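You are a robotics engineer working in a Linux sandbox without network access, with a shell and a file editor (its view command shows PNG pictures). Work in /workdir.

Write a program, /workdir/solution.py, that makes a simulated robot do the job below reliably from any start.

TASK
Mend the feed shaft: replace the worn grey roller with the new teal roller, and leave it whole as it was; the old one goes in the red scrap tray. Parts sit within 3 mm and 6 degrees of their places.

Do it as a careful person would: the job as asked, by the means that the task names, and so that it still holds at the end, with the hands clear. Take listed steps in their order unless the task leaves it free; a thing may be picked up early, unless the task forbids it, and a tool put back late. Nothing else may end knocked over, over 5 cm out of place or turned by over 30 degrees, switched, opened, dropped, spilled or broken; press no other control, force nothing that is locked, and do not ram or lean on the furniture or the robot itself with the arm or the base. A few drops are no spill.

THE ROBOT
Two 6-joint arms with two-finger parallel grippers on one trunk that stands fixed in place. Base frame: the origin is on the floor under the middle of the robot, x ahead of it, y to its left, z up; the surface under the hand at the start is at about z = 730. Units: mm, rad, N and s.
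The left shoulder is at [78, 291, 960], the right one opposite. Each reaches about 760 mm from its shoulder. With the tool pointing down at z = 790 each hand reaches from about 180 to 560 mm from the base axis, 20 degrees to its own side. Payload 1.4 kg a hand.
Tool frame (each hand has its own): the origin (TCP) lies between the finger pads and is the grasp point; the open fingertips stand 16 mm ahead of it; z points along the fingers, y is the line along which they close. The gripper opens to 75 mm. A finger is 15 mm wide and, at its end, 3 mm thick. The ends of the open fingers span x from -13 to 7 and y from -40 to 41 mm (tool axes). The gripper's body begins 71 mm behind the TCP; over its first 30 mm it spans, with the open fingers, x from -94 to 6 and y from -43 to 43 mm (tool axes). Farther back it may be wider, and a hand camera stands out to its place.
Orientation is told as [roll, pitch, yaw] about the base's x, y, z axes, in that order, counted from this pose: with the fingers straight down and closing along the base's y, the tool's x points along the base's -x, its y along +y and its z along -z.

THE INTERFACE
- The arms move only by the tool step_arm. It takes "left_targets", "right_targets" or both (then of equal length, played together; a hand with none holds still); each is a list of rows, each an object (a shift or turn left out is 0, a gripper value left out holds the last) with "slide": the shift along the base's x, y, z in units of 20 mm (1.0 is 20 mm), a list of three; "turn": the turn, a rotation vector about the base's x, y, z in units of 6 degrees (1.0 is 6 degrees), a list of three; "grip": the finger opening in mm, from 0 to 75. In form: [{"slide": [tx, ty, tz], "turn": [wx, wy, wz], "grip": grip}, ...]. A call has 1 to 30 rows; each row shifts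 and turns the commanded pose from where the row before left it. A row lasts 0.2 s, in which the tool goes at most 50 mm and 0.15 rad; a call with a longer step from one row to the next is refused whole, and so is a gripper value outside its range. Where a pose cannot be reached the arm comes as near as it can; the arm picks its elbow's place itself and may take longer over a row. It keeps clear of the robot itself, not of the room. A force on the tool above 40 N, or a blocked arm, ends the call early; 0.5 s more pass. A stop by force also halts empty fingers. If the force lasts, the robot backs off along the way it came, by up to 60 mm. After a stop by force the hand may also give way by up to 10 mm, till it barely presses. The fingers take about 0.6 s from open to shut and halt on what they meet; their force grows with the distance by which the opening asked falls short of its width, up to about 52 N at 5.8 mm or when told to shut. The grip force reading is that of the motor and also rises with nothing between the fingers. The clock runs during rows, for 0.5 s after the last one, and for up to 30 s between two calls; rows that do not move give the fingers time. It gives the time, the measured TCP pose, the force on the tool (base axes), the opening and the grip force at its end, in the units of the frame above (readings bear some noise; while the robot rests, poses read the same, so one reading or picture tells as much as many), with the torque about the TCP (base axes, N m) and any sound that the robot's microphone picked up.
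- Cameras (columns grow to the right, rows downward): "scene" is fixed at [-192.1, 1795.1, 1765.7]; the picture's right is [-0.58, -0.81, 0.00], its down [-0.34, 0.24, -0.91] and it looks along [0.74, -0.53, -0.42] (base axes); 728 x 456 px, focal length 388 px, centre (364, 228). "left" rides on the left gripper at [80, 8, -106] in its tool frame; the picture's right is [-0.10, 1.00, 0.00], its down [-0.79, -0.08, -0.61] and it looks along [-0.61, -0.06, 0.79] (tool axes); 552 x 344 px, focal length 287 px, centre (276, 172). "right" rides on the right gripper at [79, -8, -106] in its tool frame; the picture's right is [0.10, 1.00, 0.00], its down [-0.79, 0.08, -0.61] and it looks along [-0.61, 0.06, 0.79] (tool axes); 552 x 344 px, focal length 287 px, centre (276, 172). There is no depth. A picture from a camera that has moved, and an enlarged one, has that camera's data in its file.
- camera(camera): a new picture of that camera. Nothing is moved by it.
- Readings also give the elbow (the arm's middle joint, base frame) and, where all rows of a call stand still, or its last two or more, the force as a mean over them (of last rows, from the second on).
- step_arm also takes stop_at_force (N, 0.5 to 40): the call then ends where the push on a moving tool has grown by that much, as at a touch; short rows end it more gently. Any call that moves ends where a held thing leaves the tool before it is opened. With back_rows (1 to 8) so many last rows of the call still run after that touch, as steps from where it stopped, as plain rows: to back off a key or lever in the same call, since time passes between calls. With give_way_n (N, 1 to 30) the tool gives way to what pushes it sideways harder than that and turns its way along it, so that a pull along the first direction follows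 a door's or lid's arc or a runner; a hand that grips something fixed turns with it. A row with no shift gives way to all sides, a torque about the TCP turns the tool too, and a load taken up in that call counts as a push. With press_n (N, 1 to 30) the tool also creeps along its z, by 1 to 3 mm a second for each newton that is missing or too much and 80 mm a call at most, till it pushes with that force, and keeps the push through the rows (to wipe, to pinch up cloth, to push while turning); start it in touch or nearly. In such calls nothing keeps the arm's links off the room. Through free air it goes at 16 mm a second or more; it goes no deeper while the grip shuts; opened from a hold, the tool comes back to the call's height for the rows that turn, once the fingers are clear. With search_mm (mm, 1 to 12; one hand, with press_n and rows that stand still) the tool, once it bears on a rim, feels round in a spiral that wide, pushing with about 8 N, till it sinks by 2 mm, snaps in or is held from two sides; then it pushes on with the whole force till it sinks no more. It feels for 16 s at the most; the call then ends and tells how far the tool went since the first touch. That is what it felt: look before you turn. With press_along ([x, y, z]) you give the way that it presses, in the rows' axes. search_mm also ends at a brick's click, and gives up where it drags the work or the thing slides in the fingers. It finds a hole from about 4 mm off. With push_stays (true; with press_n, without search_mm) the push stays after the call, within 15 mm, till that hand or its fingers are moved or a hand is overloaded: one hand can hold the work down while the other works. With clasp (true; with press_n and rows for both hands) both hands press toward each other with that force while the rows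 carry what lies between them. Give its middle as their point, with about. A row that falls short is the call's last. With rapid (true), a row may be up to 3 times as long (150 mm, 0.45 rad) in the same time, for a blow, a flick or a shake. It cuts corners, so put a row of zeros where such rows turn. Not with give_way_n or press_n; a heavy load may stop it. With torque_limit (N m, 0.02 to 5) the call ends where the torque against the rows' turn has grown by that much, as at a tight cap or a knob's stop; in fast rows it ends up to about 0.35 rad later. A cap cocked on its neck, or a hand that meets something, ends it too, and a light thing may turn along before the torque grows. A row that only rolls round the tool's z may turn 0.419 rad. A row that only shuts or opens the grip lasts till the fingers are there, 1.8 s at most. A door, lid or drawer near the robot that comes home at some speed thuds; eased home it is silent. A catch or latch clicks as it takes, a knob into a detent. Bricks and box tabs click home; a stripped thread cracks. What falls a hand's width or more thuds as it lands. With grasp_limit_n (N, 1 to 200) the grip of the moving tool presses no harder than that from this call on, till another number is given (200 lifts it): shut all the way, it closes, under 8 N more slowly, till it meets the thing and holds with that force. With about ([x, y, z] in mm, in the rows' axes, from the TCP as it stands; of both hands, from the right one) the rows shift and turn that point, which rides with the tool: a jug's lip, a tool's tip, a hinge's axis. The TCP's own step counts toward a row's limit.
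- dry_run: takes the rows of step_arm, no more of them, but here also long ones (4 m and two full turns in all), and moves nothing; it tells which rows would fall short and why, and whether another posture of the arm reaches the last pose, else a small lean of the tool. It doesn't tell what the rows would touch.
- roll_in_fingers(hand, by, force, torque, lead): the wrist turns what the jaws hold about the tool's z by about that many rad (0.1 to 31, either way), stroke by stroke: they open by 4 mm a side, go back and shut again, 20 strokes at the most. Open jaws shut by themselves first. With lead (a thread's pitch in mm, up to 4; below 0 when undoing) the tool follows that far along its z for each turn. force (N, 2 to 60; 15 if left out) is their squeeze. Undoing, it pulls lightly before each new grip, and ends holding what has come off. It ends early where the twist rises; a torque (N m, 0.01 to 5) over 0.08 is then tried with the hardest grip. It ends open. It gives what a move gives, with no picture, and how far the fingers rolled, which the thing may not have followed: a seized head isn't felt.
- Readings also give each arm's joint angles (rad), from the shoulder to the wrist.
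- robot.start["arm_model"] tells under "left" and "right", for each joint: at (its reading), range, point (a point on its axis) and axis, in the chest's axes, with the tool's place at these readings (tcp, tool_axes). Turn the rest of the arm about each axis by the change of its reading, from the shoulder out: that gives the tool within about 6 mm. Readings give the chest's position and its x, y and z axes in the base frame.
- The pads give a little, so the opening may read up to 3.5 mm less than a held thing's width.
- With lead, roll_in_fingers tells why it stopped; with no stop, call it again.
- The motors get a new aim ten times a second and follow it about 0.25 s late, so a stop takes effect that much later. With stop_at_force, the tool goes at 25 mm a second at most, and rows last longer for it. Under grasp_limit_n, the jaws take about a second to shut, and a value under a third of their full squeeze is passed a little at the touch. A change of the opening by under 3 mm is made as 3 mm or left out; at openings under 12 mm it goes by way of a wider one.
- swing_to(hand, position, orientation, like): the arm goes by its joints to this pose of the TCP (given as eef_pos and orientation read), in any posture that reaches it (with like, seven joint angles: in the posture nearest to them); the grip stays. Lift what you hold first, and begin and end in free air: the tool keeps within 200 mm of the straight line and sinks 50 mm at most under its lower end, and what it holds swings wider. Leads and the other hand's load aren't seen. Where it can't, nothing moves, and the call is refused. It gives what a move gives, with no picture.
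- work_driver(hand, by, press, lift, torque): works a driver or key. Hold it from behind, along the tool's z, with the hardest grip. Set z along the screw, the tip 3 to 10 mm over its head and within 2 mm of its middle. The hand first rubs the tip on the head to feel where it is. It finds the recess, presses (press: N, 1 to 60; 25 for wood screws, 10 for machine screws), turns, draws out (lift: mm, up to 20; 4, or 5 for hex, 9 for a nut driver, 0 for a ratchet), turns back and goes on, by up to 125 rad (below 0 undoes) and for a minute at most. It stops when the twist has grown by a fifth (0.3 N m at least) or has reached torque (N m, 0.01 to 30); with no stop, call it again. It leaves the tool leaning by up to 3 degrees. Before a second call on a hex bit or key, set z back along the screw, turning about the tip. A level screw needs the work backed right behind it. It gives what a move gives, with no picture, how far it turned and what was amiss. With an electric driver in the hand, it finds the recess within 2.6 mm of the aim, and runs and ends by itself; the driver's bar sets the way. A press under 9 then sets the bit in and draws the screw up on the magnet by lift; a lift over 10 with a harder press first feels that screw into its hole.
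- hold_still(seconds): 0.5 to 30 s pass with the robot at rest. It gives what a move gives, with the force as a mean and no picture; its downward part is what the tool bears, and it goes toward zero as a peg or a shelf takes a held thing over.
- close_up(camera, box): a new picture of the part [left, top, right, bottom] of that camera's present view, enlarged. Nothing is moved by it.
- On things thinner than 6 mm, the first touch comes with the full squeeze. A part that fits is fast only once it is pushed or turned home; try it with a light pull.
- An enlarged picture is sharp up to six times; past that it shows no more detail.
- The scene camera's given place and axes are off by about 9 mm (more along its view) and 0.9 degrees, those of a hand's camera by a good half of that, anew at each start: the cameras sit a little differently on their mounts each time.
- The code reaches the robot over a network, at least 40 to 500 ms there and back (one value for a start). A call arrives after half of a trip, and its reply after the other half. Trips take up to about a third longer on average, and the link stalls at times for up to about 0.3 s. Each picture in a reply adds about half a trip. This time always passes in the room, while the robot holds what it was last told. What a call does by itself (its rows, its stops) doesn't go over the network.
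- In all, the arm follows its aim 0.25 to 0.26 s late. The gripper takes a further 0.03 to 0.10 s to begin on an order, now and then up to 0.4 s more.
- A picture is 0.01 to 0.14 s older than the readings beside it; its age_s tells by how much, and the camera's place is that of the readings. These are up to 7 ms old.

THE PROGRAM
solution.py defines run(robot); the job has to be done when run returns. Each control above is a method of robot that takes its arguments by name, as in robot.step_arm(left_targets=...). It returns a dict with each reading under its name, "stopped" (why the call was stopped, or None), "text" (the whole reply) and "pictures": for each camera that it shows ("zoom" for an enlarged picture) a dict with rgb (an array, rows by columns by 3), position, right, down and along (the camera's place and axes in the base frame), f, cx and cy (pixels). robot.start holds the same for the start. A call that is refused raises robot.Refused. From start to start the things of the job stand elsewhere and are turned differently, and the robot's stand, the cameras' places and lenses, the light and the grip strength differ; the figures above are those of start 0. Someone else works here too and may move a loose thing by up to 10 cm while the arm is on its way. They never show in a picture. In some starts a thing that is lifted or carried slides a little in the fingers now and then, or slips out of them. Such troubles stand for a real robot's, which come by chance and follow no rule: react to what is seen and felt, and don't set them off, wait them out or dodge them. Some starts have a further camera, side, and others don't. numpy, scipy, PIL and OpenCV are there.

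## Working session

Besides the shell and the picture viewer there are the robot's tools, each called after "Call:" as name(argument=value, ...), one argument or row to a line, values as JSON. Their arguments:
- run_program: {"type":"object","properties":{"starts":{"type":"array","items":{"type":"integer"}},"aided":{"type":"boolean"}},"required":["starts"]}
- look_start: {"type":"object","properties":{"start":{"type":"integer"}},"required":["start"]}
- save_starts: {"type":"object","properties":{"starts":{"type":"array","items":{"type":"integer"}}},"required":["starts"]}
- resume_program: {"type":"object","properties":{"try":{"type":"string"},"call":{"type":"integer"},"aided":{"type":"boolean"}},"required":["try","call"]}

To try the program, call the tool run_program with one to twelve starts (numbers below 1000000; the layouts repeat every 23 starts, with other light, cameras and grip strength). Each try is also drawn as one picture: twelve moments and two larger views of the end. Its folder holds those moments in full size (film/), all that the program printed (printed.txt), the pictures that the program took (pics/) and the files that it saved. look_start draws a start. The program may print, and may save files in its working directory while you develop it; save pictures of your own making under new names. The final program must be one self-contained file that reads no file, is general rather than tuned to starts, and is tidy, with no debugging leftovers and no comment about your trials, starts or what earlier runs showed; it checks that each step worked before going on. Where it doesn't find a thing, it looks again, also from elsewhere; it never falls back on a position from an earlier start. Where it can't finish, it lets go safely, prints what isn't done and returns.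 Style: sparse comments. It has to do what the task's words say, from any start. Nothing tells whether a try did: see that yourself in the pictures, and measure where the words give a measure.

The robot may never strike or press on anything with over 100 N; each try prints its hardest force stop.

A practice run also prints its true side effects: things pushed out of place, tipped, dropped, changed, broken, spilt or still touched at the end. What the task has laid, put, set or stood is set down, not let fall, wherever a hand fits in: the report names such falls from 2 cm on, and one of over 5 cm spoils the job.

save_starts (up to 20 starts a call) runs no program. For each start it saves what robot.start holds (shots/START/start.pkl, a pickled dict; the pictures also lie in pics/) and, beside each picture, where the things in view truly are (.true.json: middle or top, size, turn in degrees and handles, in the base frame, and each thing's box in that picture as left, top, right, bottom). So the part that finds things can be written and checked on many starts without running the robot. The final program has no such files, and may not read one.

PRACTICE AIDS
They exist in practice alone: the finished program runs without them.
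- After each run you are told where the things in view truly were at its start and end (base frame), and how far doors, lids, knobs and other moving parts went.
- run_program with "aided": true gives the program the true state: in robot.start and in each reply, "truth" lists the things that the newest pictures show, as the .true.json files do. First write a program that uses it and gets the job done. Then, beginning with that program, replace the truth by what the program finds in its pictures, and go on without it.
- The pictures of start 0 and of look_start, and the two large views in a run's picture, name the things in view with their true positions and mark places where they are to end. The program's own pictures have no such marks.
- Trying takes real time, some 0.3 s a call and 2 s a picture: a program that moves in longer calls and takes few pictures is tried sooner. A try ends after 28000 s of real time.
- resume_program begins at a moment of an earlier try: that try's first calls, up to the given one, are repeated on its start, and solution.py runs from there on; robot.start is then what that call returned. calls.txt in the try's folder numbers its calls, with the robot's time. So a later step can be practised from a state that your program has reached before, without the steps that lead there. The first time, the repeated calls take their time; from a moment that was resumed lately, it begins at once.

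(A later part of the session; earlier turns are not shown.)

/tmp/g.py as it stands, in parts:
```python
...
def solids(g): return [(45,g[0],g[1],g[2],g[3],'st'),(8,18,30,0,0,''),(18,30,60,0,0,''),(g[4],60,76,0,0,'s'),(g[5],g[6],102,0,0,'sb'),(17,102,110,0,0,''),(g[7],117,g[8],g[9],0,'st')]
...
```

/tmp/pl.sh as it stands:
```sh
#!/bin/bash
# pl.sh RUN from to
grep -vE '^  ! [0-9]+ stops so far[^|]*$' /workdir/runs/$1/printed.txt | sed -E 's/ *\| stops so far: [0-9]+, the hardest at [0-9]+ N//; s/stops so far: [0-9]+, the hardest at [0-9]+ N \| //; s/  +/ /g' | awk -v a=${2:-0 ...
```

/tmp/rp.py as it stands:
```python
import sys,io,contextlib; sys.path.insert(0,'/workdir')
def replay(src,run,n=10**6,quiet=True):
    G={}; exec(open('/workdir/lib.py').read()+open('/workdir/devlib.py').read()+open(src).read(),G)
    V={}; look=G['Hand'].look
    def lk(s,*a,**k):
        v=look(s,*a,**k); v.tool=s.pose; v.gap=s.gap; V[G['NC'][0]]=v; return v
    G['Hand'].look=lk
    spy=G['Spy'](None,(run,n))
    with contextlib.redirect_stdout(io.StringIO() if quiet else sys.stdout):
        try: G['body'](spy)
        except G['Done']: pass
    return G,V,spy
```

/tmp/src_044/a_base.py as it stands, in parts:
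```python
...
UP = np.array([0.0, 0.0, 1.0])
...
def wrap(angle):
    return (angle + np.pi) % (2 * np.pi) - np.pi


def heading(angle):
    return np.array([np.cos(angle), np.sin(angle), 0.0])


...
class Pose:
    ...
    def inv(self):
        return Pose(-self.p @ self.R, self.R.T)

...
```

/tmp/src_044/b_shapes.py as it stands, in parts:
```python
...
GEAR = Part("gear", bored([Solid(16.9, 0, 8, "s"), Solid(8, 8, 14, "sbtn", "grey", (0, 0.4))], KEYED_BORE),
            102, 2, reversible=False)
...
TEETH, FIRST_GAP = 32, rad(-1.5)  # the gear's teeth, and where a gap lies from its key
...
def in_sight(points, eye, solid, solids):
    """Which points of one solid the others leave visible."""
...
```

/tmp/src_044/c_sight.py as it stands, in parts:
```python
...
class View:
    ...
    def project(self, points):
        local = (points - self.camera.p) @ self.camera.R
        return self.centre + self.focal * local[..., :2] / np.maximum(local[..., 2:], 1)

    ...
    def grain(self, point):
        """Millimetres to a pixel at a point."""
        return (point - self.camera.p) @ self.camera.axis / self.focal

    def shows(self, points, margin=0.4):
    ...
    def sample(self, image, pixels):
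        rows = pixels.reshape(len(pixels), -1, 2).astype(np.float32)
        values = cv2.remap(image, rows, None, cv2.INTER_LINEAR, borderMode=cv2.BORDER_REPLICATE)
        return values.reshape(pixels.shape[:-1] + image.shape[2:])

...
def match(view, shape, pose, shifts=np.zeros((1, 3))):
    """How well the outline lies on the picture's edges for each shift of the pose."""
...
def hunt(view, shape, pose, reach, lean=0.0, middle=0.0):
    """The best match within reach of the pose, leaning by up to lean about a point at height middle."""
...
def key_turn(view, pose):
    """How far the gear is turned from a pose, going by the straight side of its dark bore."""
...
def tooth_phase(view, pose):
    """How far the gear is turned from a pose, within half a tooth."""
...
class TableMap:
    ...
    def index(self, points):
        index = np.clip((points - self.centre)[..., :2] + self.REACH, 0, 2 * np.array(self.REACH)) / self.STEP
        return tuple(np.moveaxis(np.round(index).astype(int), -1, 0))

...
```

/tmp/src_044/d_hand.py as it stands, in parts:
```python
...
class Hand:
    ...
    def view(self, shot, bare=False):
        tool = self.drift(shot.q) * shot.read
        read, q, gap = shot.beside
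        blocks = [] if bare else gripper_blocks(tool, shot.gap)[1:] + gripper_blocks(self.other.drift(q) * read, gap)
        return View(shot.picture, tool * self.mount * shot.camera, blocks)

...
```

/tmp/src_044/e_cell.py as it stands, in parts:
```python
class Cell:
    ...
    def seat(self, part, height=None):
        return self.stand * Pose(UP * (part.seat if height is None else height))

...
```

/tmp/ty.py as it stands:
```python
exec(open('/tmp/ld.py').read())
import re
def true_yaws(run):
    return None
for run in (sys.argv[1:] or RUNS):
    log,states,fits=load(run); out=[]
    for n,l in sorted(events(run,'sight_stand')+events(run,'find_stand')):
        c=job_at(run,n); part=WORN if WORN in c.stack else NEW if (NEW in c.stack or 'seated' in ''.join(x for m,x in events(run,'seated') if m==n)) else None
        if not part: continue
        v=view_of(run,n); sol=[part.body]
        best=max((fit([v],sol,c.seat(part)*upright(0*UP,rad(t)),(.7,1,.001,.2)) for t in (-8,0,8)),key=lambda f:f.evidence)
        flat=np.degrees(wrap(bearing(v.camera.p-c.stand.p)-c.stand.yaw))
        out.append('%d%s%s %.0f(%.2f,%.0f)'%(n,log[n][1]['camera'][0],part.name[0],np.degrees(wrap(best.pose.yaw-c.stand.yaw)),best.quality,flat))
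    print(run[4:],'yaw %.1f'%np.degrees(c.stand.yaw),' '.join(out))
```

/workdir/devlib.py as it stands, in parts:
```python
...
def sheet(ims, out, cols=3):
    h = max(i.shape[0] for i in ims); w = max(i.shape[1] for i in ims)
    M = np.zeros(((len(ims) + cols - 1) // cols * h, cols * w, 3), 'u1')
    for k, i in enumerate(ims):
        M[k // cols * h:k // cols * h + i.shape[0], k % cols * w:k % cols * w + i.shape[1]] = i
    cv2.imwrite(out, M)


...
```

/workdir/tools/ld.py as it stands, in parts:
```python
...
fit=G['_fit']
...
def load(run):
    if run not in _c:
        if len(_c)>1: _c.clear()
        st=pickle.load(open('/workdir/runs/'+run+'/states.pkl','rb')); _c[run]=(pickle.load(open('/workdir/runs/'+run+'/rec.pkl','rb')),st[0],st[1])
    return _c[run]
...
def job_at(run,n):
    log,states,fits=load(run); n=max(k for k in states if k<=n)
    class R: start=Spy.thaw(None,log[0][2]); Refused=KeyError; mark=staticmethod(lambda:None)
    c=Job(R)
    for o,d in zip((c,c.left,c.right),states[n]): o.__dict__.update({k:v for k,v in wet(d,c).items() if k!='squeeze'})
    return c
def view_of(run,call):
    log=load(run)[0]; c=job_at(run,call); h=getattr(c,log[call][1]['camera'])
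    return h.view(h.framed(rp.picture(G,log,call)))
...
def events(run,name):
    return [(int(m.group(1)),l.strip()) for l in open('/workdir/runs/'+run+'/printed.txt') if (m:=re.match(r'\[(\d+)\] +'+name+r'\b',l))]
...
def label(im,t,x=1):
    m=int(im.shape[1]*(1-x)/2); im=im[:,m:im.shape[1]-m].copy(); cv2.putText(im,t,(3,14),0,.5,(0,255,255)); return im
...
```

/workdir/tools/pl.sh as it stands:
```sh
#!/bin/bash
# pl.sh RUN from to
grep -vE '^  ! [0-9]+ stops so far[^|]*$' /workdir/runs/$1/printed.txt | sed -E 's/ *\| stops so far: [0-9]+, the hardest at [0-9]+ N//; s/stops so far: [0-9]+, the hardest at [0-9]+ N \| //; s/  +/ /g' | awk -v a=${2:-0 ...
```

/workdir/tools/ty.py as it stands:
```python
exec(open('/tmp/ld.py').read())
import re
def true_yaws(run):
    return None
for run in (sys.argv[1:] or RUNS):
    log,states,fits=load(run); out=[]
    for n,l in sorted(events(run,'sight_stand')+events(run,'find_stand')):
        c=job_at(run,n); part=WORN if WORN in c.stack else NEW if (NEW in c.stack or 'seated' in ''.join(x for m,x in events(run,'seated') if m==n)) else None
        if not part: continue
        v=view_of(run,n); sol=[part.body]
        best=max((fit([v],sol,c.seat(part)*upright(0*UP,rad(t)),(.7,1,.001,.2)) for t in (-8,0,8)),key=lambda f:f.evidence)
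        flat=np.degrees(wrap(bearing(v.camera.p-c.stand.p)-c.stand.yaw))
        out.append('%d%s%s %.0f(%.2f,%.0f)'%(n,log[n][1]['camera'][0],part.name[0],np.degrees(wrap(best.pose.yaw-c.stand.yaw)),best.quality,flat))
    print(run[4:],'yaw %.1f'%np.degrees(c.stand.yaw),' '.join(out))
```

```bash
cd /workdir; cat > /tmp/gk.py <<'E'
exec(open('/tmp/ld.py').read())
def top_view(view,pose,z,r=9,n=200):
    a=np.linspace(-r,r,n); cells=np.stack([*np.meshgrid(a,-a),np.full((n,n),z)],-1)
    im=view.sample(np.float32(view.rgb),view.project(pose(cells)))
    return np.uint8(255*(im/255)**.7)[...,::-1].copy()
ims=[]
for s in sys.argv[1:]:
    run='044_start'+s; log,states,fits=load(run); out=[]
    txt=open('/workdir/runs/'+run+'/printed.txt').read().split('\n')
    a=events(run,'take_off gear')[0][0]; b=events(run,'take_off feed')[0][0]; c=events(run,'pick L gear')[-1][0]; d=events(run,'pick L cap')[0][0]
    ev=sorted((n,k) for k in ('sight','see_load','sight_stand') for n,l in events(run,k) if a<n<=b or c<n<=d)
    row=[]
    for n,k in ev:
        j=job_at(run,n); v=view_of(run,n)
        if log[n][1]['camera']!='left': continue
        pose=j.places[GEAR] if k=='sight' else j.left.pose*j.left.seen if k=='see_load' else j.seat(GEAR)
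        try: kt=np.degrees(wrap(key_turn(v,pose)))
        except Exception: kt=np.nan
        tp=np.degrees(tooth_phase(v,pose))
        out.append('%d %s key %.0f tooth %.1f'%(n,k,kt,tp)); row.append(label(top_view(v,pose,13.7),'%s %d %s'%(s,n,k)))
    print(s,' | '.join(out)); ims+=(row+[0*row[0]]*7)[:7]
sheet(ims,'/workdir/v/a.png',7)
E
python3 /tmp/gk.py 31 49 37 38 51 39
```

```text
31 77 sight_stand key -76 tooth 0.1 | 89 see_load key -94 tooth -0.5 | 94 sight key 0 tooth -0.0 | 277 sight key 0 tooth -0.0 | 287 see_load key 127 tooth -0.9 | 293 see_load key 125 tooth -0.5 | 305 sight_stand key 103 tooth -0.2
49 79 sight_stand key -180 tooth 0.0 | 89 see_load key -116 tooth 0.8 | 95 sight key -2 tooth 0.0 | 344 sight key 4 tooth 0.0 | 352 see_load key -122 tooth -0.1 | 358 see_load key -103 tooth 0.0 | 370 sight_stand key -180 tooth 0.0
37 79 sight_stand key 74 tooth 0.0 | 89 see_load key -135 tooth 0.0 | 94 sight key 3 tooth -0.0 | 261 sight key 2 tooth -0.0 | 271 see_load key -134 tooth 0.0 | 277 see_load key -138 tooth 0.0 | 289 sight_stand key 72 tooth 0.0
38 73 sight_stand key -149 tooth -0.1 | 81 see_load key 66 tooth 0.6 | 86 sight key 0 tooth -0.0 | 248 sight key -2 tooth -0.0 | 254 see_load key -144 tooth -0.5 | 260 see_load key -150 tooth -1.4 | 283 sight_stand key -148 tooth -0.9
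51 85 sight_stand key 70 tooth -0.1 | 93 see_load key -122 tooth -0.6 | 98 sight key -1 tooth 0.0 | 268 sight key 1 tooth 0.0 | 274 see_load key -120 tooth -0.4 | 280 see_load key -2 tooth 0.5 | 291 sight_stand key -109 tooth 0.1
39 79 sight_stand key 36 tooth -0.1 | 87 see_load key -153 tooth 0.1 | 92 sight key 2 tooth -0.0 | 259 sight key 0 tooth -0.0 | 265 see_load key -155 tooth 0.0 | 271 see_load key -151 tooth -0.6 | 283 sight_stand key -137 tooth 0.0
```

View /workdir/v/a.png

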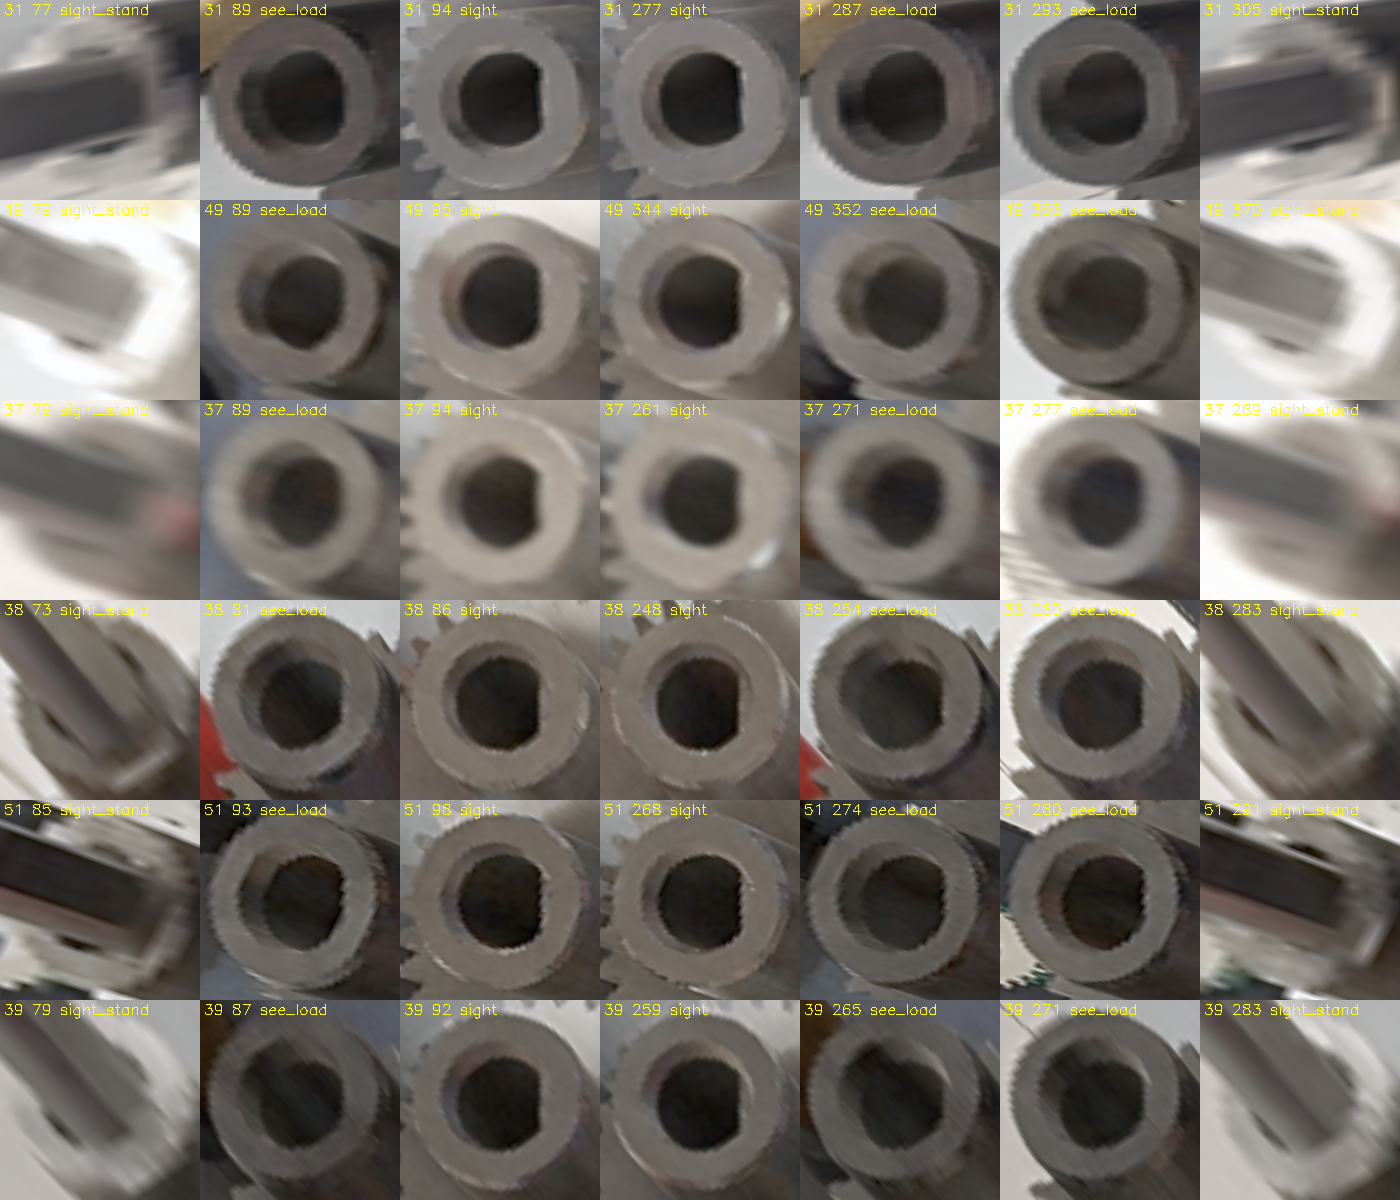

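```bash
cd /workdir; cat > /tmp/gk2.py <<'E'
exec(open('/tmp/ld.py').read())
def wave(view,pose):
    angles=np.arange(640)*np.pi/320
    ring=np.array([16*heading(a)+8*UP for a in angles])
    seen=view.shows(pose(ring))&in_sight(ring,pose.inv(view.camera.p),GEAR.body,GEAR.solids)
    shade=np.log(view.sample(view.smooth,view.project(pose(ring))).mean(-1)+10)
    c=(np.roll(shade,10)-shade)*(seen&np.roll(seen,10))
    w=np.mean(c*np.exp(1j*32*(angles-FIRST_GAP))); return np.degrees(np.angle(w)/32),abs(w)
ims=[]
for s in sys.argv[1:]:
    run='044_start'+s; log,states,fits=load(run); out=[]
    d=events(run,'pick L cap')[0][0]; row=[]
    for n in range(d,len(log)):
        if log[n][0]!='close_up': continue
        j=job_at(run,n); v=view_of(run,n); pose=j.seat(GEAR)
        if not v.shows(pose(GEAR.middle)[None],-50)[0] and not (np.abs(v.project(pose.p)/v.size-.5)<.48).all(): continue
        sol=GEAR.solids[:2]
        f=fit([v],sol,hunt(v,sol,pose,5),(2,2,.001,.001))
        if f.quality<.35: continue
        p,a=wave(v,f.pose); out.append('%d%s %.1f(%.2f)'%(n,log[n][1]['camera'][0],p,a))
        u=v.project(f.pose(6*UP)); g=v.grain(f.pose.p); h=24/g
        M=np.array([[100/h,0,100-100/h*u[0]],[0,100/h,100-100/h*u[1]]])
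        im=cv2.warpAffine(np.uint8(255*(v.rgb[...,::-1]/255.)**.7),M,(200,200),flags=cv2.INTER_CUBIC)[::-1,::-1].copy()
        row.append(label(im,'%s %d%s'%(s,n,log[n][1]['camera'][0])))
    print(s,' '.join(out))
    row=[r for r in row]
    ims+=(row[:3]+row[-6:]+[0*row[0]]*9)[:9]
sheet(ims,'/workdir/v/a.png',9)
E
python3 /tmp/gk2.py 31 49 37 38 51 39 46
```

```text
31 305l -0.3(0.08) 319r 0.8(0.06) 321l 0.2(0.22) 323l 0.6(0.13) 324r 0.8(0.06) 327l 0.6(0.13) 328r 0.8(0.06) 331l 0.6(0.12) 332r 1.0(0.05) 335l 0.6(0.17) 336l 0.5(0.13) 337r 1.6(0.06) 344l 0.7(0.13) 348l -0.0(0.17) 350l 0.5(0.21)
49 370l 0.1(0.08) 386r 0.9(0.06) 388l 0.0(0.17) 390l -0.1(0.12) 391r 1.0(0.05) 394l 0.1(0.09) 395r 1.1(0.05) 398l 1.2(0.14) 399l 1.1(0.09) 400r 2.2(0.05) 402l 1.3(0.19) 404l 1.3(0.10) 405r 2.2(0.05) 408l 1.3(0.11) 409r 2.1(0.05) 412l 1.3(0.11) 413r 2.0(0.05) 416l -0.9(0.06) 417l 0.7(0.08) 418r 1.6(0.05) 424l 0.9(0.09) 428l 0.5(0.09) 430l 0.6(0.10)
37 289l -0.9(0.03) 300l -0.6(0.10) 302l -0.8(0.09) 339r -0.3(0.03) 341l -0.5(0.13) 343l -0.7(0.01) 344r 0.3(0.00) 347l 0.3(0.06) 348r -0.5(0.03) 351l -1.2(0.01) 352r -0.1(0.03) 355l 0.3(0.01) 356r 2.1(0.02) 359l -2.3(0.08) 360l 1.3(0.00) 361r -1.3(0.02) 369l -1.5(0.04) 373l -2.8(0.06) 375l -1.8(0.07)
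38 283l -0.6(0.09) 297r 1.4(0.04) 299l -0.2(0.20) 301l -0.1(0.15) 302r -1.6(0.02) 305l -2.4(0.07) 306r -2.1(0.02) 309l -2.3(0.16) 310l -2.7(0.11) 311r -0.5(0.04) 318l -2.3(0.12) 322l -2.5(0.16) 324l -2.1(0.23)
51 291l 0.1(0.15) 305r 1.5(0.05) 307l 0.1(0.28) 309l -1.4(0.09) 310r 2.0(0.05) 313l 0.2(0.22) 314r 1.5(0.05) 317l -4.7(0.20) 318l -4.4(0.18) 319r -2.1(0.05) 330l -3.0(0.18) 334l -3.7(0.21) 336l -3.5(0.32)
39 283l -0.6(0.09) 299r 0.1(0.04) 301l -0.4(0.26) 303l -0.3(0.17) 304r 0.1(0.03) 307l -0.4(0.18) 308r 0.5(0.03) 311l -0.1(0.19) 312l -0.3(0.14) 313r 0.7(0.03) 320l -0.5(0.12) 324l -0.8(0.16) 326l -0.4(0.22)
46 360l -0.2(0.13) 374r 0.7(0.05) 376l 0.1(0.17) 378l 0.2(0.13) 379r 1.2(0.05) 382l 0.5(0.12) 383r 1.0(0.06) 386l 0.2(0.11) 387l -0.1(0.11) 388r 0.4(0.05) 395l -0.7(0.11) 399l -0.5(0.18) 401l -0.4(0.25)
```

```bash
cd /workdir; python3 /tmp/ty.py 044_start{37,38,48,31,42,46}; for s in 38 48; do echo == $s; awk '/pick . teal/{f=1} /pick L cap/{f=0} f' runs/044_start$s/printed.txt | grep -E "feel_down|since|put_on|pick|rock|Setback|seated" | sed -E 's/ +/ /g; s/\| stops so far.*//' | cut -c1-150; done
```

```text
start37 yaw 177.0 42lw 2(0.76,-33) 49lw 2(0.79,-33) 79lw 1(0.67,-17) 97lw 2(0.79,-34) 119lw 2(0.74,-32) 141lw 2(0.72,-25) 191ln -13(0.63,8) 207rn 0(0.75,46) 221ln -2(0.69,-32) 239rn 0(0.83,46) 257ln -3(0.58,-32) 275rn 0(0.83,62) 289ln -1(0.70,-17) 302ln -1(0.86,-37) 339rn 0(0.84,36) 369ln -5(0.81,-42) 375ln -5(0.82,-37)
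start38 yaw -145.9 40lw 1(0.73,-62) 49lw 1(0.76,-62) 73lw 1(0.85,-49) 89lw 1(0.74,-64) 107lw 0(0.73,-64) 125lw 0(0.75,-95) 188ln -1(0.75,-95) 202rn 0(0.83,16) 216ln -0(0.72,-64) 230rn 1(0.62,16) 244ln -0(0.75,-64) 258rn 5(0.79,32) 283ln 0(0.77,-49) 297rn 3(0.71,17) 318ln 6(0.71,-65) 324ln 6(0.69,-78)
start48 yaw -147.4 42lw 1(0.77,-90) 49lw 1(0.74,-90) 78lw 12(0.88,-101) 96lw 12(0.77,-91) 114lw 11(0.70,-92) 134lw 12(0.73,-93) 199rn 1(0.83,26) 213rn -1(0.71,-13) 227ln -0(0.78,-91) 241rn -0(0.65,-13) 255ln -0(0.73,-93) 269rn -1(0.71,-18) 282ln -1(0.80,-107) 296rn -1(0.65,-13) 321ln -0(0.75,-94) 327ln -1(0.83,-104)
start31 yaw 132.3 44lw -1(0.81,6) 53lw -1(0.68,6) 77lw -1(0.81,12) 97lw 0(0.66,-4) 117lw 1(0.70,-3) 137lw 1(0.82,-2) 205ln -11(0.66,6) 223rn 3(0.81,77) 245ln 2(0.57,-3) 259rn 3(0.78,77) 273ln 4(0.61,-3) 291rn 4(0.67,92) 305ln 2(0.64,12) 319rn 3(0.73,76) 344ln 3(0.61,-3) 350ln 2(0.80,-14)
start42 yaw 116.6 44lw -1(0.79,27) 55lw -1(0.74,27) 81lw -2(0.85,11) 99lw 1(0.87,27) 117lw 2(0.87,26) 135lw 2(0.83,19) 192ln 2(0.73,21) 208rn 2(0.79,107) 222ln 3(0.74,28) 236rn 1(0.73,106) 254ln 4(0.75,26) 272rn 4(0.70,101) 285ln 3(0.70,13) 299rn 4(0.74,106) 323ln 4(0.78,29) 329ln 2(0.77,10)
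start46 yaw 141.4 44lw -1(0.79,6) 51lw -1(0.80,6) 73lw -1(0.82,12) 89lw -1(0.76,-3) 105lw 0(0.74,-3) 126lw 0(0.88,-2) 172ln 7(0.63,-5) 186rn -1(0.79,76) 200ln -1(0.59,-2) 214rn -0(0.83,76) 228ln -1(0.60,-2) 241ln -2(0.64,-5) 288ln -3(0.79,-25) 324rn -0(0.70,61) 360ln -0(0.66,-18) 374rn -1(0.68,97) 395ln -1(0.76,19) 401ln -3(0.81,-24)
== 38
[142] pick R teal G(yaw 90 pitch 36)
[159] pick L teal G(yaw 90 pitch 36)
[169] put_on L
[183] feel_down <[ 0.4 0.6 121.2] tilt [ 0. -0.3] yaw -0> q [] F [-3. 1. 6.] gap 27.5
 ! 184 the left tool went since the first touch: [-0.3, -1.0, -83.5] 
[184] feel_down <[ 0.6 0.5 37.6] tilt [0.1 0.1] yaw 0> q [] F [0. 0. 1.] gap 27.5
[185] feel_down <[ 0.7 0.7 28.5] tilt [-0.1 -0. ] yaw -0> q [] F [-5. 3. 10.] gap 27.5
[188] seated True q [0.73]
[188] pick L spacer G(yaw -240 pitch 30)
[198] put_on L
[212] feel_down <[ 0.1 -0.6 97.8] tilt [0.1 0.1] yaw 0> q [] F [-1. -0. 1.] gap 13.4
[213] feel_down <[ 0.2 0.1 60.5] tilt [ 0.1 -0. ] yaw -0> q [] F [-3. 0. 6.] gap 13.4
[216] seated True q [0.81]
[216] pick L feed G(yaw -240 pitch 30)
[226] put_on L
[240] feel_down <[-0.1 -0.1 96.5] tilt [-0.4 0.2] yaw 0> q [] F [0. 0. 1.] gap 22.4
[241] feel_down <[-0.9 -0.4 76.1] tilt [-0.1 -0.2] yaw 0> q [] F [-4. -0. 4.] gap 22.4
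[244] seated True q [0.79]
[244] pick L gear G(yaw -225 pitch 30)
[254] put_on L
[280] feel_down <[ 2.1 -2.7 100.8] tilt [0.2 0. ] yaw 0> q [] F [-3. 1. 10.] gap 31.8
[283] seated True q [0.98]
== 48
[149] pick R teal G(yaw -60 pitch 45)
[169] pick R teal G(yaw -158 pitch 36)
[180] put_on R
[194] feel_down <[ -0. 1.4 120.1] tilt [0.1 0.1] yaw 0> q [] F [-2. -2. 7.] gap 34.6
 ! 195 the right tool went since the first touch: [-0.4, 0.0, -82.9] 
[195] feel_down <[ 0.7 1.2 37.2] tilt [-0.1 0.1] yaw 0> q [] F [-0. 0. 2.] gap 34.6
[196] feel_down <[ 0.6 1.2 28. ] tilt [-0.1 0.2] yaw 0> q [] F [-8. -5. 12.] gap 34.6
[199] seated True q [0.65]
[199] pick L spacer G(yaw 90 pitch 30)
[209] put_on L
[223] feel_down <[ 0.7 0. 99.1] tilt [ 0.2 -0.1] yaw -0> q [] F [0. 0. 1.] gap 13.5
[224] feel_down <[ 0.6 -0.1 60.2] tilt [ 0.1 -0.2] yaw -0> q [] F [-1. 1. 6.] gap 13.5
[227] seated True q [0.68]
[227] pick L feed G(yaw 90 pitch 30)
[237] put_on L
[251] feel_down <[-0.1 -0.2 97.6] tilt [-0.1 0.2] yaw -0> q [] F [0. 0. 2.] gap 22.8
[252] feel_down <[-0. -0.2 75.6] tilt [-0.1 0.1] yaw -0> q [] F [-1. 1. 6.] gap 22.8
[255] seated True q [0.85]
[255] pick L gear G(yaw 75 pitch 30)
[265] put_on L
[279] feel_down <[ 1.3 0.2 101.8] tilt [-0.1 -0.3] yaw -0> q [] F [-1. 1. 8.] gap 32.7
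[282] seated True q [0.92]
```

```bash
cd /workdir; for r in runs/043_start* ; do echo -n "${r:5}: "; awk '/pick . cap/{f=1} /check/{f=0} f' $r/printed.txt | grep -E "feel_down|since|push_cap|snap|press_" | sed -E 's/ +/ /g; s/\| stops so far.*//; s/tilt.*q \[\]//; s/ gap.*//; s/the left tool went since the first touch//; s/push_cap.*/push/; s/feel_down//; s/\| stopped.*//' | tr '\n' ' ' | cut -c1-260; echo; done; ls runs/044_start31; head -c 600 runs/044_start31/calls.txt; diff <(sed -n '/def thread(/,/def push_cap/p' /tmp/src_042/g_job.py) <(sed -n '/def thread(/,/def push_cap/p' src/g_job.py)
```

```text
043_start23: [347]  <[ -0.6 0.8 118.5]  F [-1. 0. 4.]  ! 348 : [0.3, 0.0, -0.1]  [348]  <[ -0.7 0.6 117.3]  F [-4. 2. 10.] [351] push  ! 357 heard: snap  

043_start24: [387]  <[ 1.5 1.1 119.1]  F [ 0. -0. 2.]  ! 388 : [0.2, -0.1, 0.1]  [388]  <[ 1.4 2.5 117.4]  F [-2. 3. 8.] [391] push [407] press_on_top [415] push  ! 418 heard: snap  

043_start25: [341]  <[ -0. -0.2 117.4]  F [-1. -0. 3.]  ! 342 : [-0.2, 0.1, -0.2]  [342]  <[ 0.1 -0.5 117. ]  F [ 0. -1. 8.] [345] push  ! 351 heard: snap  

043_start26: [379]  <[ -0.3 0.7 121.9]  F [-4. 3. 6.]  ! 380 : [0.0, 0.8, -4.4]  [380]  <[ 0.1 1.8 117.9]  F [ 2. -1. 8.] [383] push  ! 386 heard: snap  

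043_start27: 
043_start28: [364]  <[ 1. 0.3 120.4]  F [ 0. -0. 2.]  ! 365 : [-0.1, 0.1, -0.1]  [365]  <[ 0.8 1.5 118.4]  F [ 2. -0. 6.] [368] push  ! 374 heard: snap  

043_start29: 
043_start30: [337]  <[ 0.6 0.2 118. ]  F [0. 1. 2.]  ! 338 : [0.1, 0.0, 0.1]  [338]  <[ -0.5 0.3 117.5]  F [-3. 2. 6.] [341] push  ! 346 heard: snap  

043_start33: [324]  <[ 0.2 0.6 118.5]  F [-4. 3. 2.]  ! 325 : [0.1, -0.1, 0.0]  [325]  <[ 0.5 -1.5 118. ]  F [-6. 2. 4.] [328] push  ! 331 heard: snap  

043_start34: [449]  <[ -0. 0.1 118. ]  F [-4. 1. 3.]  ! 450 : [0.0, -0.1, 0.0]  [450]  <[ -0.2 0.4 117.4]  F [-3. 2. 6.] [453] push  ! 454 heard: snap  

043_start35: [352]  <[ 0.2 0. 117.5]  F [ 2. -3. 7.]  ! 353 : [0.0, 0.2, -0.1]  [353]  <[ 0.2 0. 116.9]  F [-2. 2. 7.] [356] push  ! 360 heard: snap  

043_start36: [360]  <[ 1.2 -1.4 119.7]  F [-1. 0. 0.]  ! 361 : [-0.2, 0.0, 0.0]  [361]  <[ 2.2 -0.7 117.8]  F [0. 0. 7.] [364] push  ! 367 heard: snap  

calls.txt
film
film.png
pics
printed.txt
rec.pkl
solution.py
states.pkl
1 3.0 s step_arm
2 4.7 s step_arm
3 5.1 s camera
4 7.6 s step_arm
5 7.9 s camera
6 10.9 s step_arm
7 11.2 s camera
8 13.7 s step_arm
9 16.0 s step_arm
10 16.4 s camera
11 18.8 s step_arm
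12 19.2 s camera
13 22.1 s step_arm
14 22.5 s camera
15 28.2 s step_arm
16 31.4 s step_arm
17 31.8 s close_up
18 35.0 s step_arm
19 35.3 s close_up
20 37.9 s step_arm
21 38.3 s close_up
22 40.9 s step_arm
23 41.3 s close_up
24 43.9 s step_arm
25 44.2 s close_up
26 49.8 s step_arm
27 53.3 s step_arm
28 53.7 s close_up
29 57.0 s step_arm
30 57.4 s close_up
31 59.9 s step_arm
32 60.3 s close_up
33 62.8 s step_arm3c3
<         for turn in (0, 0, 9, -9, 18, -18) if part.keyed else (0, 0, 0):
---
>         for turn in (0, 0, 0) + (11, -11, 22, -22) * part.keyed:
5c5,7
<             hand.feel_down(5, search_mm=3.5)
---
>             hand.feel_down(4, 6 if part is CAP else 20)
>             if self.load_on_stand(hand).p[2] > THREADED:
>                 hand.feel_down(5, search_mm=3.5)
```

```bash
cd /workdir; for s in 31 37 38 49 51 46 47; do python3 - $s <<'E'
import sys,pickle,numpy as np,re
np.set_printoptions(precision=1,suppress=True)
run='runs/044_start'+sys.argv[1]; log=pickle.load(open(run+'/rec.pkl','rb'))
n0=[int(l[1:l.index(']')]) for l in open(run+'/printed.txt') if 'pick L cap' in l][-1]
out=[]
for n in range(n0,len(log)):
    nm,k,r=log[n]
    if nm=='step_arm' and 'press_n' in k:
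        p=[x for x in log[:n] if x[0]=='step_arm'][-1][2]
        out.append('%d %s dt %.1f dp %s drot %s T %s'%(n,'spiral' if 'search_mm' in k else 'push',r['time_s']-log[n-1][2]['time_s'],np.array(r['left_eef_pos'])-p['left_eef_pos'],np.degrees(np.array(r['left_orientation'])-p['left_orientation']),r['left_wrist_torque']))
print(sys.argv[1],*out,sep='\n   ')
E
done
```

```text
Traceback (most recent call last):
  File "<stdin>", line 10, in <module>
KeyError: 'time_s'
Traceback (most recent call last):
  File "<stdin>", line 10, in <module>
KeyError: 'time_s'
Traceback (most recent call last):
  File "<stdin>", line 10, in <module>
KeyError: 'time_s'
Traceback (most recent call last):
  File "<stdin>", line 10, in <module>
KeyError: 'time_s'
Traceback (most recent call last):
  File "<stdin>", line 10, in <module>
KeyError: 'time_s'
Traceback (most recent call last):
  File "<stdin>", line 10, in <module>
KeyError: 'time_s'
Traceback (most recent call last):
  File "<stdin>", line 10, in <module>
KeyError: 'time_s'
```

```bash
cd /workdir; ls -la runs/043_*/rec.pkl runs/044_*/rec.pkl | awk '{print $5,$9}'; cat /tmp/tr.py; python3 - <<'E'
import pickle,glob
f=sorted(glob.glob('runs/043_*/rec.pkl'))[0]
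log=pickle.load(open(f,'rb'))
print([ (nm,'truth' in r) for nm,k,r in log[100:110]])
print([k for k in log[101][2]]); print(log[101][2]['truth'][:2])
E
```

```text
35533158 runs/043_start23/rec.pkl
32408854 runs/043_start24/rec.pkl
28261708 runs/043_start25/rec.pkl
35400807 runs/043_start26/rec.pkl
30850224 runs/043_start28/rec.pkl
25609746 runs/043_start30/rec.pkl
30433504 runs/043_start33/rec.pkl
31143081 runs/043_start35/rec.pkl
34847962 runs/043_start36/rec.pkl
23790115 runs/044_start31/rec.pkl
28229648 runs/044_start37/rec.pkl
27208379 runs/044_start38/rec.pkl
25485019 runs/044_start39/rec.pkl
24652543 runs/044_start40/rec.pkl
22941457 runs/044_start42/rec.pkl
38720896 runs/044_start46/rec.pkl
27445042 runs/044_start47/rec.pkl
23154802 runs/044_start48/rec.pkl
35064154 runs/044_start49/rec.pkl
27403965 runs/044_start50/rec.pkl
26519645 runs/044_start51/rec.pkl
import pickle,sys,numpy as np
log=pickle.load(open(sys.argv[1]+'/rec.pkl','rb'))
last={}
for i,(n,kw,r) in enumerate(log):
    for t in r.get('truth',[]):
        if 'centre' not in t or not any(w in t['name'] for w in sys.argv[2:]): continue
        v=(t['centre'],t['yaw'],t['tilt'])
        if last.get(t['name'])!=v: print(i,n,t['name'][-12:],*v); last[t['name']]=v
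[('step_arm', True), ('close_up', True), ('step_arm', True), ('close_up', True), ('step_arm', True), ('close_up', True), ('step_arm', True), ('close_up', True), ('close_up', True), ('step_arm', True)]
['stopped', 'text', '3.54 times; it has an f, cx and cy of its own', 'truth', 'pictures']
[{'name': 'feed shaft stand', 'centre': [500.0, 104.0, 792.0], 'size': [90.0, 90.0, 124.0], 'yaw': -127.0, 'tilt': 0, 'foot_top_z': [730.0, 854.0]}, {'name': 'new teal roller', 'centre': [428.0, -133.0, 754.0], 'size': [36.0, 28.0, 30.0], 'yaw': -110.0, 'tilt': 0, 'foot_top_z': [739.0, 769.0]}]
```

```bash
cd /workdir; cat > /tmp/yt.py <<'E'
"""true yaw of stand / teal / gear from the time the teal is on"""
import pickle,sys,re,numpy as np
for run in sys.argv[1:]:
    log=pickle.load(open('/workdir/runs/'+run+'/rec.pkl','rb')); last={}; out=[]
    ev={}
    for l in open('/workdir/runs/'+run+'/printed.txt'):
        m=re.match(r'\[(\d+)\] (take_off \w+|pick . \w+|put_on|push_cap|press_\w+|check)',l)
        if m: ev[int(m.group(1))]=m.group(2).replace('take_off ','off-').replace('pick L ','').replace('pick R ','R-')
    stand=None
    for i,(n,kw,r) in enumerate(log):
        T={t['name']:t for t in r.get('truth',[]) if 'centre' in t}
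        stand=T.get('feed shaft stand',stand)
        for name,tag in (('feed shaft stand','S'),('new teal roller','t'),('drive gear','g'),('worn grey roller','w')):
            t=T.get(name)
            if t and stand and np.hypot(*(np.array(t['centre'])-stand['centre'])[:2])<6 and t['centre'][2]<(845 if tag!='t' and tag!='w' else 780):
                v=t['yaw'] if tag=='S' else (t['yaw']-s0+180)%360-180
                if tag=='S' and 'S' not in last: s0=v
                if tag=='S': v-=s0
                if abs(last.get(tag,99)-v)>=2 : out.append('%d%s%+d'%(i,tag,v)); last[tag]=v
        if i in ev: out.append('|'+ev[i])
    print(run,' '.join(out))
E
python3 /tmp/yt.py 043_start{23,24,25,26,28,30,33,35,36}
```

```text
043_start23 0S+0 0g+0 0w+0 |off-cap 64S+2 64g+2 64w+2 |off-gear 84g+0 |off-feed |off-spacer |off-grey |teal |put_on 188t-2 |spacer |put_on 240t+0 |feed |put_on |gear |put_on |cap |put_on |push_cap |check
043_start24 0S+0 0g+0 0w+0 |off-cap |off-gear |off-feed |off-spacer 119w+3 |off-grey |R-teal |teal |put_on |R-teal |teal |put_on 248t-2 249t+0 |spacer |put_on |feed |put_on |gear |put_on |cap |put_on 388t+3 |push_cap |press_on_top |push_cap |check
043_start25 0S+0 0g+0 0w+0 |off-cap 57S+3 57g+3 57w+3 |off-gear |off-feed |off-spacer |off-grey 134w+1 |R-teal |R-teal |put_on 198t+3 |spacer |put_on |feed |put_on |gear |put_on 312t+1 312g+1 |cap |put_on |push_cap |check
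043_start26 0S+0 0g+0 0w+0 |off-cap |off-gear |off-feed |off-spacer |off-grey |R-teal |teal |put_on 205t-2 |spacer |put_on 233t+0 235t+4 |feed |put_on 263t+6 |gear |put_on 301g-2 |cap |put_on |cap |cap |put_on 380t+4 380g+3 |push_cap |check
043_start28 0S+0 0g+0 0w+0 |off-cap |off-gear |off-feed |off-spacer |off-grey |R-teal |R-teal |R-teal |put_on 237t+8 |spacer |put_on 281t+10 |feed |put_on |gear |put_on |cap |put_on |push_cap |check
043_start30 0S+0 0w+0 3g+0 |off-cap |off-gear |off-feed |off-spacer 121w-2 |off-grey |R-teal |teal |put_on 210t-2 |spacer |put_on 240t+0 |feed |put_on 275t+6 |gear |put_on |cap |put_on |push_cap |check
043_start33 0S+0 0g+0 0w+0 |off-cap |off-gear |off-feed |off-spacer |off-grey |R-teal |teal |put_on 197t-3 |spacer |put_on |feed |put_on |gear |put_on |cap |put_on |push_cap |check
043_start35 0S+0 0g+0 0w+0 |off-cap |off-gear |off-feed |off-spacer |off-grey |R-teal |R-teal |put_on 225t-1 |spacer |put_on |feed |put_on 293t+1 |gear |put_on 323g-2 |cap |put_on |push_cap |check
043_start36 0S+0 0g+0 0w+0 |off-cap |off-gear 80w-5 |off-feed |off-spacer |off-grey 132w+0 |R-teal |teal |put_on 191t-3 |spacer |put_on |feed |feed |feed |put_on |gear |put_on |cap |put_on |push_cap |check
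```

```bash
cd /workdir; cat rp.py; /tmp/pl.sh 044_start46 228 357 | cut -c1-140; grep -B3 -A12 Setback runs/044_start47/printed.txt | sed -E 's/ +/ /g' | cut -c1-140
```

```text
"""rp.py RUN call[:k,k|:b] ... [cN] [xS] : draws the fits that RUN made at those calls to v/a.png (N columns, crop share S)."""
import sys,pickle,numpy as np
def namespace():
    G={}; exec(open('/workdir/lib.py').read()+'\n'+open('/workdir/devlib.py').read(),G); return G
def picture(G,log,call):
    p=list(log[call][2]['pictures'].values())[0]
    return dict(p,rgb=G['cv2'].imdecode(np.frombuffer(p['rgb'],'u1'),1),call=call)
if __name__=='__main__':
    G=namespace(); run=sys.argv[1]; log=pickle.load(open(run+'/rec.pkl','rb')); fits=pickle.load(open(run+'/states.pkl','rb'))[1]
    cols=next((int(a[1:]) for a in sys.argv[2:] if a[0]=='c'),3); crop=next((float(a[1:]) for a in sys.argv[2:] if a[0]=='x'),1); ims=[]
    for c in [a for a in sys.argv[2:] if a[0].isdigit()]:
        c,_,k=c.partition(':'); fs=[f for f in fits if f[0]==int(c)]
        fs=[max(fs,key=lambda f:f[4])] if k=='b' else [fs[int(x)] for x in k.split(',')] if k else fs
        for n,vs,shape,pose,q,share in fs:
            shape,pose=G['wet'](shape),G['wet'](pose)
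            for call,cam,blocks in vs:
                im=G['overlay'](G['View'](picture(G,log,call),G['wet'](cam),blocks),shape,pose)
                m=int(im.shape[1]*(1-crop)/2); im=im[:,m:im.shape[1]-m].copy()
                G['cv2'].putText(im,'%d q%.2f'%(call,q),(3,14),0,.5,(0,255,255)); ims.append(im)
            print(n,G['ps'](pose),'q %.2f share %.2f'%(q,share))
    G['sheet'](ims,'/workdir/v/a.png',min(cols,len(ims)))
[228] sight_stand q [0.68] F [ 3. -1. -1.] gap 42.9
[228] seated True q [0.79]
[228] pick L gear G(yaw -165 pitch 30)
[232] sight False None q [0.12] F [ 3. -0. -2.] gap 53.8
Setback: the gear isn't where it was
[232] recover
[241] seated False q [0.31]
[241] find_stand <[495.7 106.5 730.4] tilt [0.2 0.1] yaw 141> [484.55 324.15 734. ] 3 q [0.96 0.94 0.31]
[241] find gear
[245] inspect False [414.33 133.75 741. ] q [0.08 0.19 0.14]
[263] inspect False [311. 84. 739.] q [0.33 0.4 0.42]
[267] inspect False [404. 270. 739.] q [0.36 0.29 0.26]
[271] inspect False [431. 78. 739.] q [0.09 0.4 0.13]
[275] inspect False [407. 303. 739.] q [0.49 0.41 0.36]
[279] inspect False [452. 51. 739.] q [0.19 0.14 0.17]
Setback: the gear wasn't found
[279] recover
[288] seated False q [0.31]
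[288] find_stand <[495.1 105.7 730.3] tilt [0.4 0.1] yaw 141> [484.55 324.15 734. ] 3 q [0.99 0.99 0.31]
[288] find gear
[292] inspect False [414.33 133.75 741. ] q [0.05 0.23 0.12]
[311] inspect True <[321.7 113.3 732.5] tilt [ 0. -0.] yaw 126> q [0.34 0.36 0.78]
[311] pick L gear G(yaw -195 pitch 30)
[314] sight True <[322.2 111.7 731. ] tilt [ 0.1 -0. ] yaw 127> q [0.77] F [ 0. -1. 1.] gap 53.8
[318] close_on q [] F [-2. 2. 4.] gap 32.0
[320] see_load <[ 8. -2.8 18.2] tilt [-27.5 7.5] z-0.87 yaw 165> q [0.77 0.76] F [ 0. 1. -2.] gap 32.0
[320] put_on L
[324] sight_stand q [0.85] F [-0. 0. 1.] gap 74.9
[324] watch True q [0.85] F [-0. 0. 1.] gap 74.9
[326] see_load <[ 7.3 -2.7 18.2] tilt [-27.5 7.5] z-0.87 yaw 165> q [0.83 0.81] F [ 1. -0. 1.] gap 32.0
[329] gauge <[ 0.8 -1.2 130.6] tilt [-0.2 -0.1] yaw -0> q [0.84 0.82 0.83] F [-4. 3. -0.] gap 32.0
[333] gauge <[ 5.6 -1.6 131.5] tilt [0. 0.2] yaw -0> q [0.83 0.83 0.52] F [-0. 0. 1.] gap 32.0
[337] gauge <[ -0.9 0.4 128.1] tilt [0.1 0.3] yaw 0> q [0.89 0.83 0.5 ] F [-0. -0. 3.] gap 32.0
[338] feel_down <[ -1.4 0.7 127.3] tilt [0.4 0.2] yaw 0> q [] F [-2. 0. 6.] gap 32.0
 ! 339 the left tool went since the first touch: [-0.5, 0.0, 0.0] 
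[339] feel_down <[ -0.9 0.5 126.7] tilt [2.6 0.5] yaw -0> q [] F [ 0. 0. 11.] gap 32.0
[339] threaded False q [] F [ 0. 0. 11.] gap 32.0
[341] see_load <[ 8. -2.8 18.5] tilt [-27.5 7.5] z-0.87 yaw 165> q [0.78 0.77] F [-4. 2. -0.] gap 32.0
[344] gauge <[ 4.2 2.2 125.1] tilt [-1.4 -0.5] yaw 0> q [0.86 0.83 0.79] F [ 5. -3. 2.] gap 32.0
[348] gauge <[ 5.1 1.5 125.1] tilt [-1.2 -0.4] yaw 0> q [0.83 0.84 0.93] F [-1. 1. 2.] gap 32.0
[352] gauge <[ 2.2 0.3 128.2] tilt [-0.3 -0.2] yaw 0> q [0.86 0.84 0.7 ] F [ 0. -1. 1.] gap 32.0
[356] gauge <[ -0.4 -0.6 128.9] tilt [-0.1 -0.1] yaw 0> q [0.86 0.84 0.91] F [-1. -1. 1.] gap 32.0
[357] feel_down <[ 0.4 -0.4 102.2] tilt [-0.2 -0.2] yaw 0> q [] F [-1. 0. 8.] gap 32.0
[357] threaded True q [] F [-1. 0. 8.] gap 32.0
 ! 220 left hand out of reach, approached as far as the arm can: row 3 (row 3: the arm is stretched; short by 4.0 mm and 0.0 rad) 
 ! 221 left hand out of reach, approached as far as the arm can: row 1 (row 1: the arm is stretched; short by 12.0 mm and 0.017 rad) 
 ! 222 left hand out of reach, approached as far as the arm can: row 2 (row 2: the arm is stretched; short by 4.0 mm and 0.0 rad) 
Setback: the fingers missed the spacer
[224] recover
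 ! 225 left hand out of reach, approached as far as the arm can: row 2 (row 2: the arm is stretched; short by 8.0 mm and 0.0 rad) 
[233] seated False q [0.47]
[233] find_stand <[471.3 23.7 731.2] tilt [0.3 0.4] yaw -171> [511.42 196.93 734. ] 1 q [0.96 0.97 0.47]
[233] find spacer
[238] inspect True <[ 544.2 -126. 731.3] tilt [ 0. -0.] yaw -0> q [0.31 0.41 0.55]
[238] pick R spacer G(yaw 20 pitch 36)
[241] sight True <[ 545.3 -123. 730.5] tilt [ 0. -0.] yaw -0> q [0.84] F [-0. -1. 2.] gap 35.0
[245] close_on q [] F [-1. -2. 1.] gap 13.8
[247] see_load <[-5.6 -2.1 19.3] tilt [31.6 11.5] z-0.81 yaw 20> q [0.69 0.7 ] F [ 0. -1. -1.] gap 13.8
[247] set_down R <[373.3 51.7 730. ] tilt [ 0. -0.] yaw 28>
[249] see_load <[-6.1 -2.6 19.5] tilt [31.6 11.5] z-0.81 yaw 20> q [0.69 0.75] F [-0. -1. 2.] gap 13.8
```

```bash
cd /workdir; python3 rp.py runs/044_start38 263:-1 267:-1 271:-1 275:-1 279:-1 260:-1 c3 x0.6; cp v/a.png v/b.png; python3 rp.py runs/044_start46 329:-1 333:-1 337:-1 344:-1 352:-1 356:-1 c3 x0.6; python3 -c "
import cv2,numpy as np
a,b=cv2.imread('v/b.png'),cv2.imread('v/a.png'); cv2.imwrite('v/a.png',np.hstack([a,b]))"; /tmp/pl.sh 044_start47 205 222 | cut -c1-140
```

```text
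263 [454.3 185.4 860. ] tilt [ 0.6 -0.4] yaw -146 q 0.42 share 0.58
267 [473.9 179.6 853.6] tilt [ 0.4 -0.4] yaw -146 q 0.31 share 0.45
271 [463.  183.7 859.2] tilt [ 0.7 -0.6] yaw -146 q 0.20 share 0.45
275 [472.1 180.9 852.1] tilt [ 0.7 -0.6] yaw -146 q 0.71 share 0.37
279 [462.6 183.6 852.5] tilt [ 0.3 -0.7] yaw -146 q 0.30 share 0.55
260 [464.9 182.9 865.9] tilt [-0.  -0.2] yaw -146 q 0.79 share 0.90
329 [497.1 106.1 858.2] tilt [0.1 0. ] yaw 141 q 0.83 share 0.27
333 [493.6 109.4 859.8] tilt [-0.3 -0. ] yaw 141 q 0.52 share 0.32
337 [497.4 103.8 856.4] tilt [-0.5 -0. ] yaw 141 q 0.50 share 0.36
344 [492.3 105.6 852.6] tilt [ 1.3 -0.4] yaw 142 q 0.79 share 0.21
352 [495.1 105.8 856.8] tilt [0.2 0.1] yaw 142 q 0.70 share 0.15
356 [497.7 104.8 857. ] tilt [0.  0.1] yaw 141 q 0.91 share 0.16
[205] feel_down <[-0.6 -0.4 94. ] tilt [ 0.3 -0.3] yaw -0> q [] F [-2. -2. 7.] gap 35.2
[208] feel_down <[-0.6 -1. 29.3] tilt [-0.2 0.5] yaw 0> q [] F [-3. -2. 10.] gap 35.2
[211] sight_stand q [0.66] F [ 4. 2. -1.] gap 55.2
[211] seated True q [0.57]
[211] pick L spacer G(yaw -230 pitch 30)
[215] sight True <[ 542.2 -123.1 734.5] tilt [ 0. -0.] yaw -173> q [0.59] F [-7. 6. -0.] gap 34.8
 ! 216 left hand out of reach, approached as far as the arm can: row 3 (row 3: the arm is stretched; short by 11.0 mm and 0.0 rad) 
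 ! 217 left hand out of reach, approached as far as the arm can: row 1 (row 1: the arm is stretched; short by 10.0 mm and 0.0 rad) 
 ! 218 left hand out of reach, approached as far as the arm can: row 2 (row 2: the arm is stretched; short by 5.0 mm and 0.0 rad) 
 ! 219 left hand out of reach, approached as far as the arm can: row 1 (row 1: the arm is stretched; short by 12.0 mm and 0.0 rad) 
 ! 220 left hand out of reach, approached as far as the arm can: row 3 (row 3: the arm is stretched; short by 4.0 mm and 0.0 rad) 
 ! 221 left hand out of reach, approached as far as the arm can: row 1 (row 1: the arm is stretched; short by 12.0 mm and 0.017 rad) 
 ! 222 left hand out of reach, approached as far as the arm can: row 2 (row 2: the arm is stretched; short by 4.0 mm and 0.0 rad) 
Setback: the fingers missed the spacer
```

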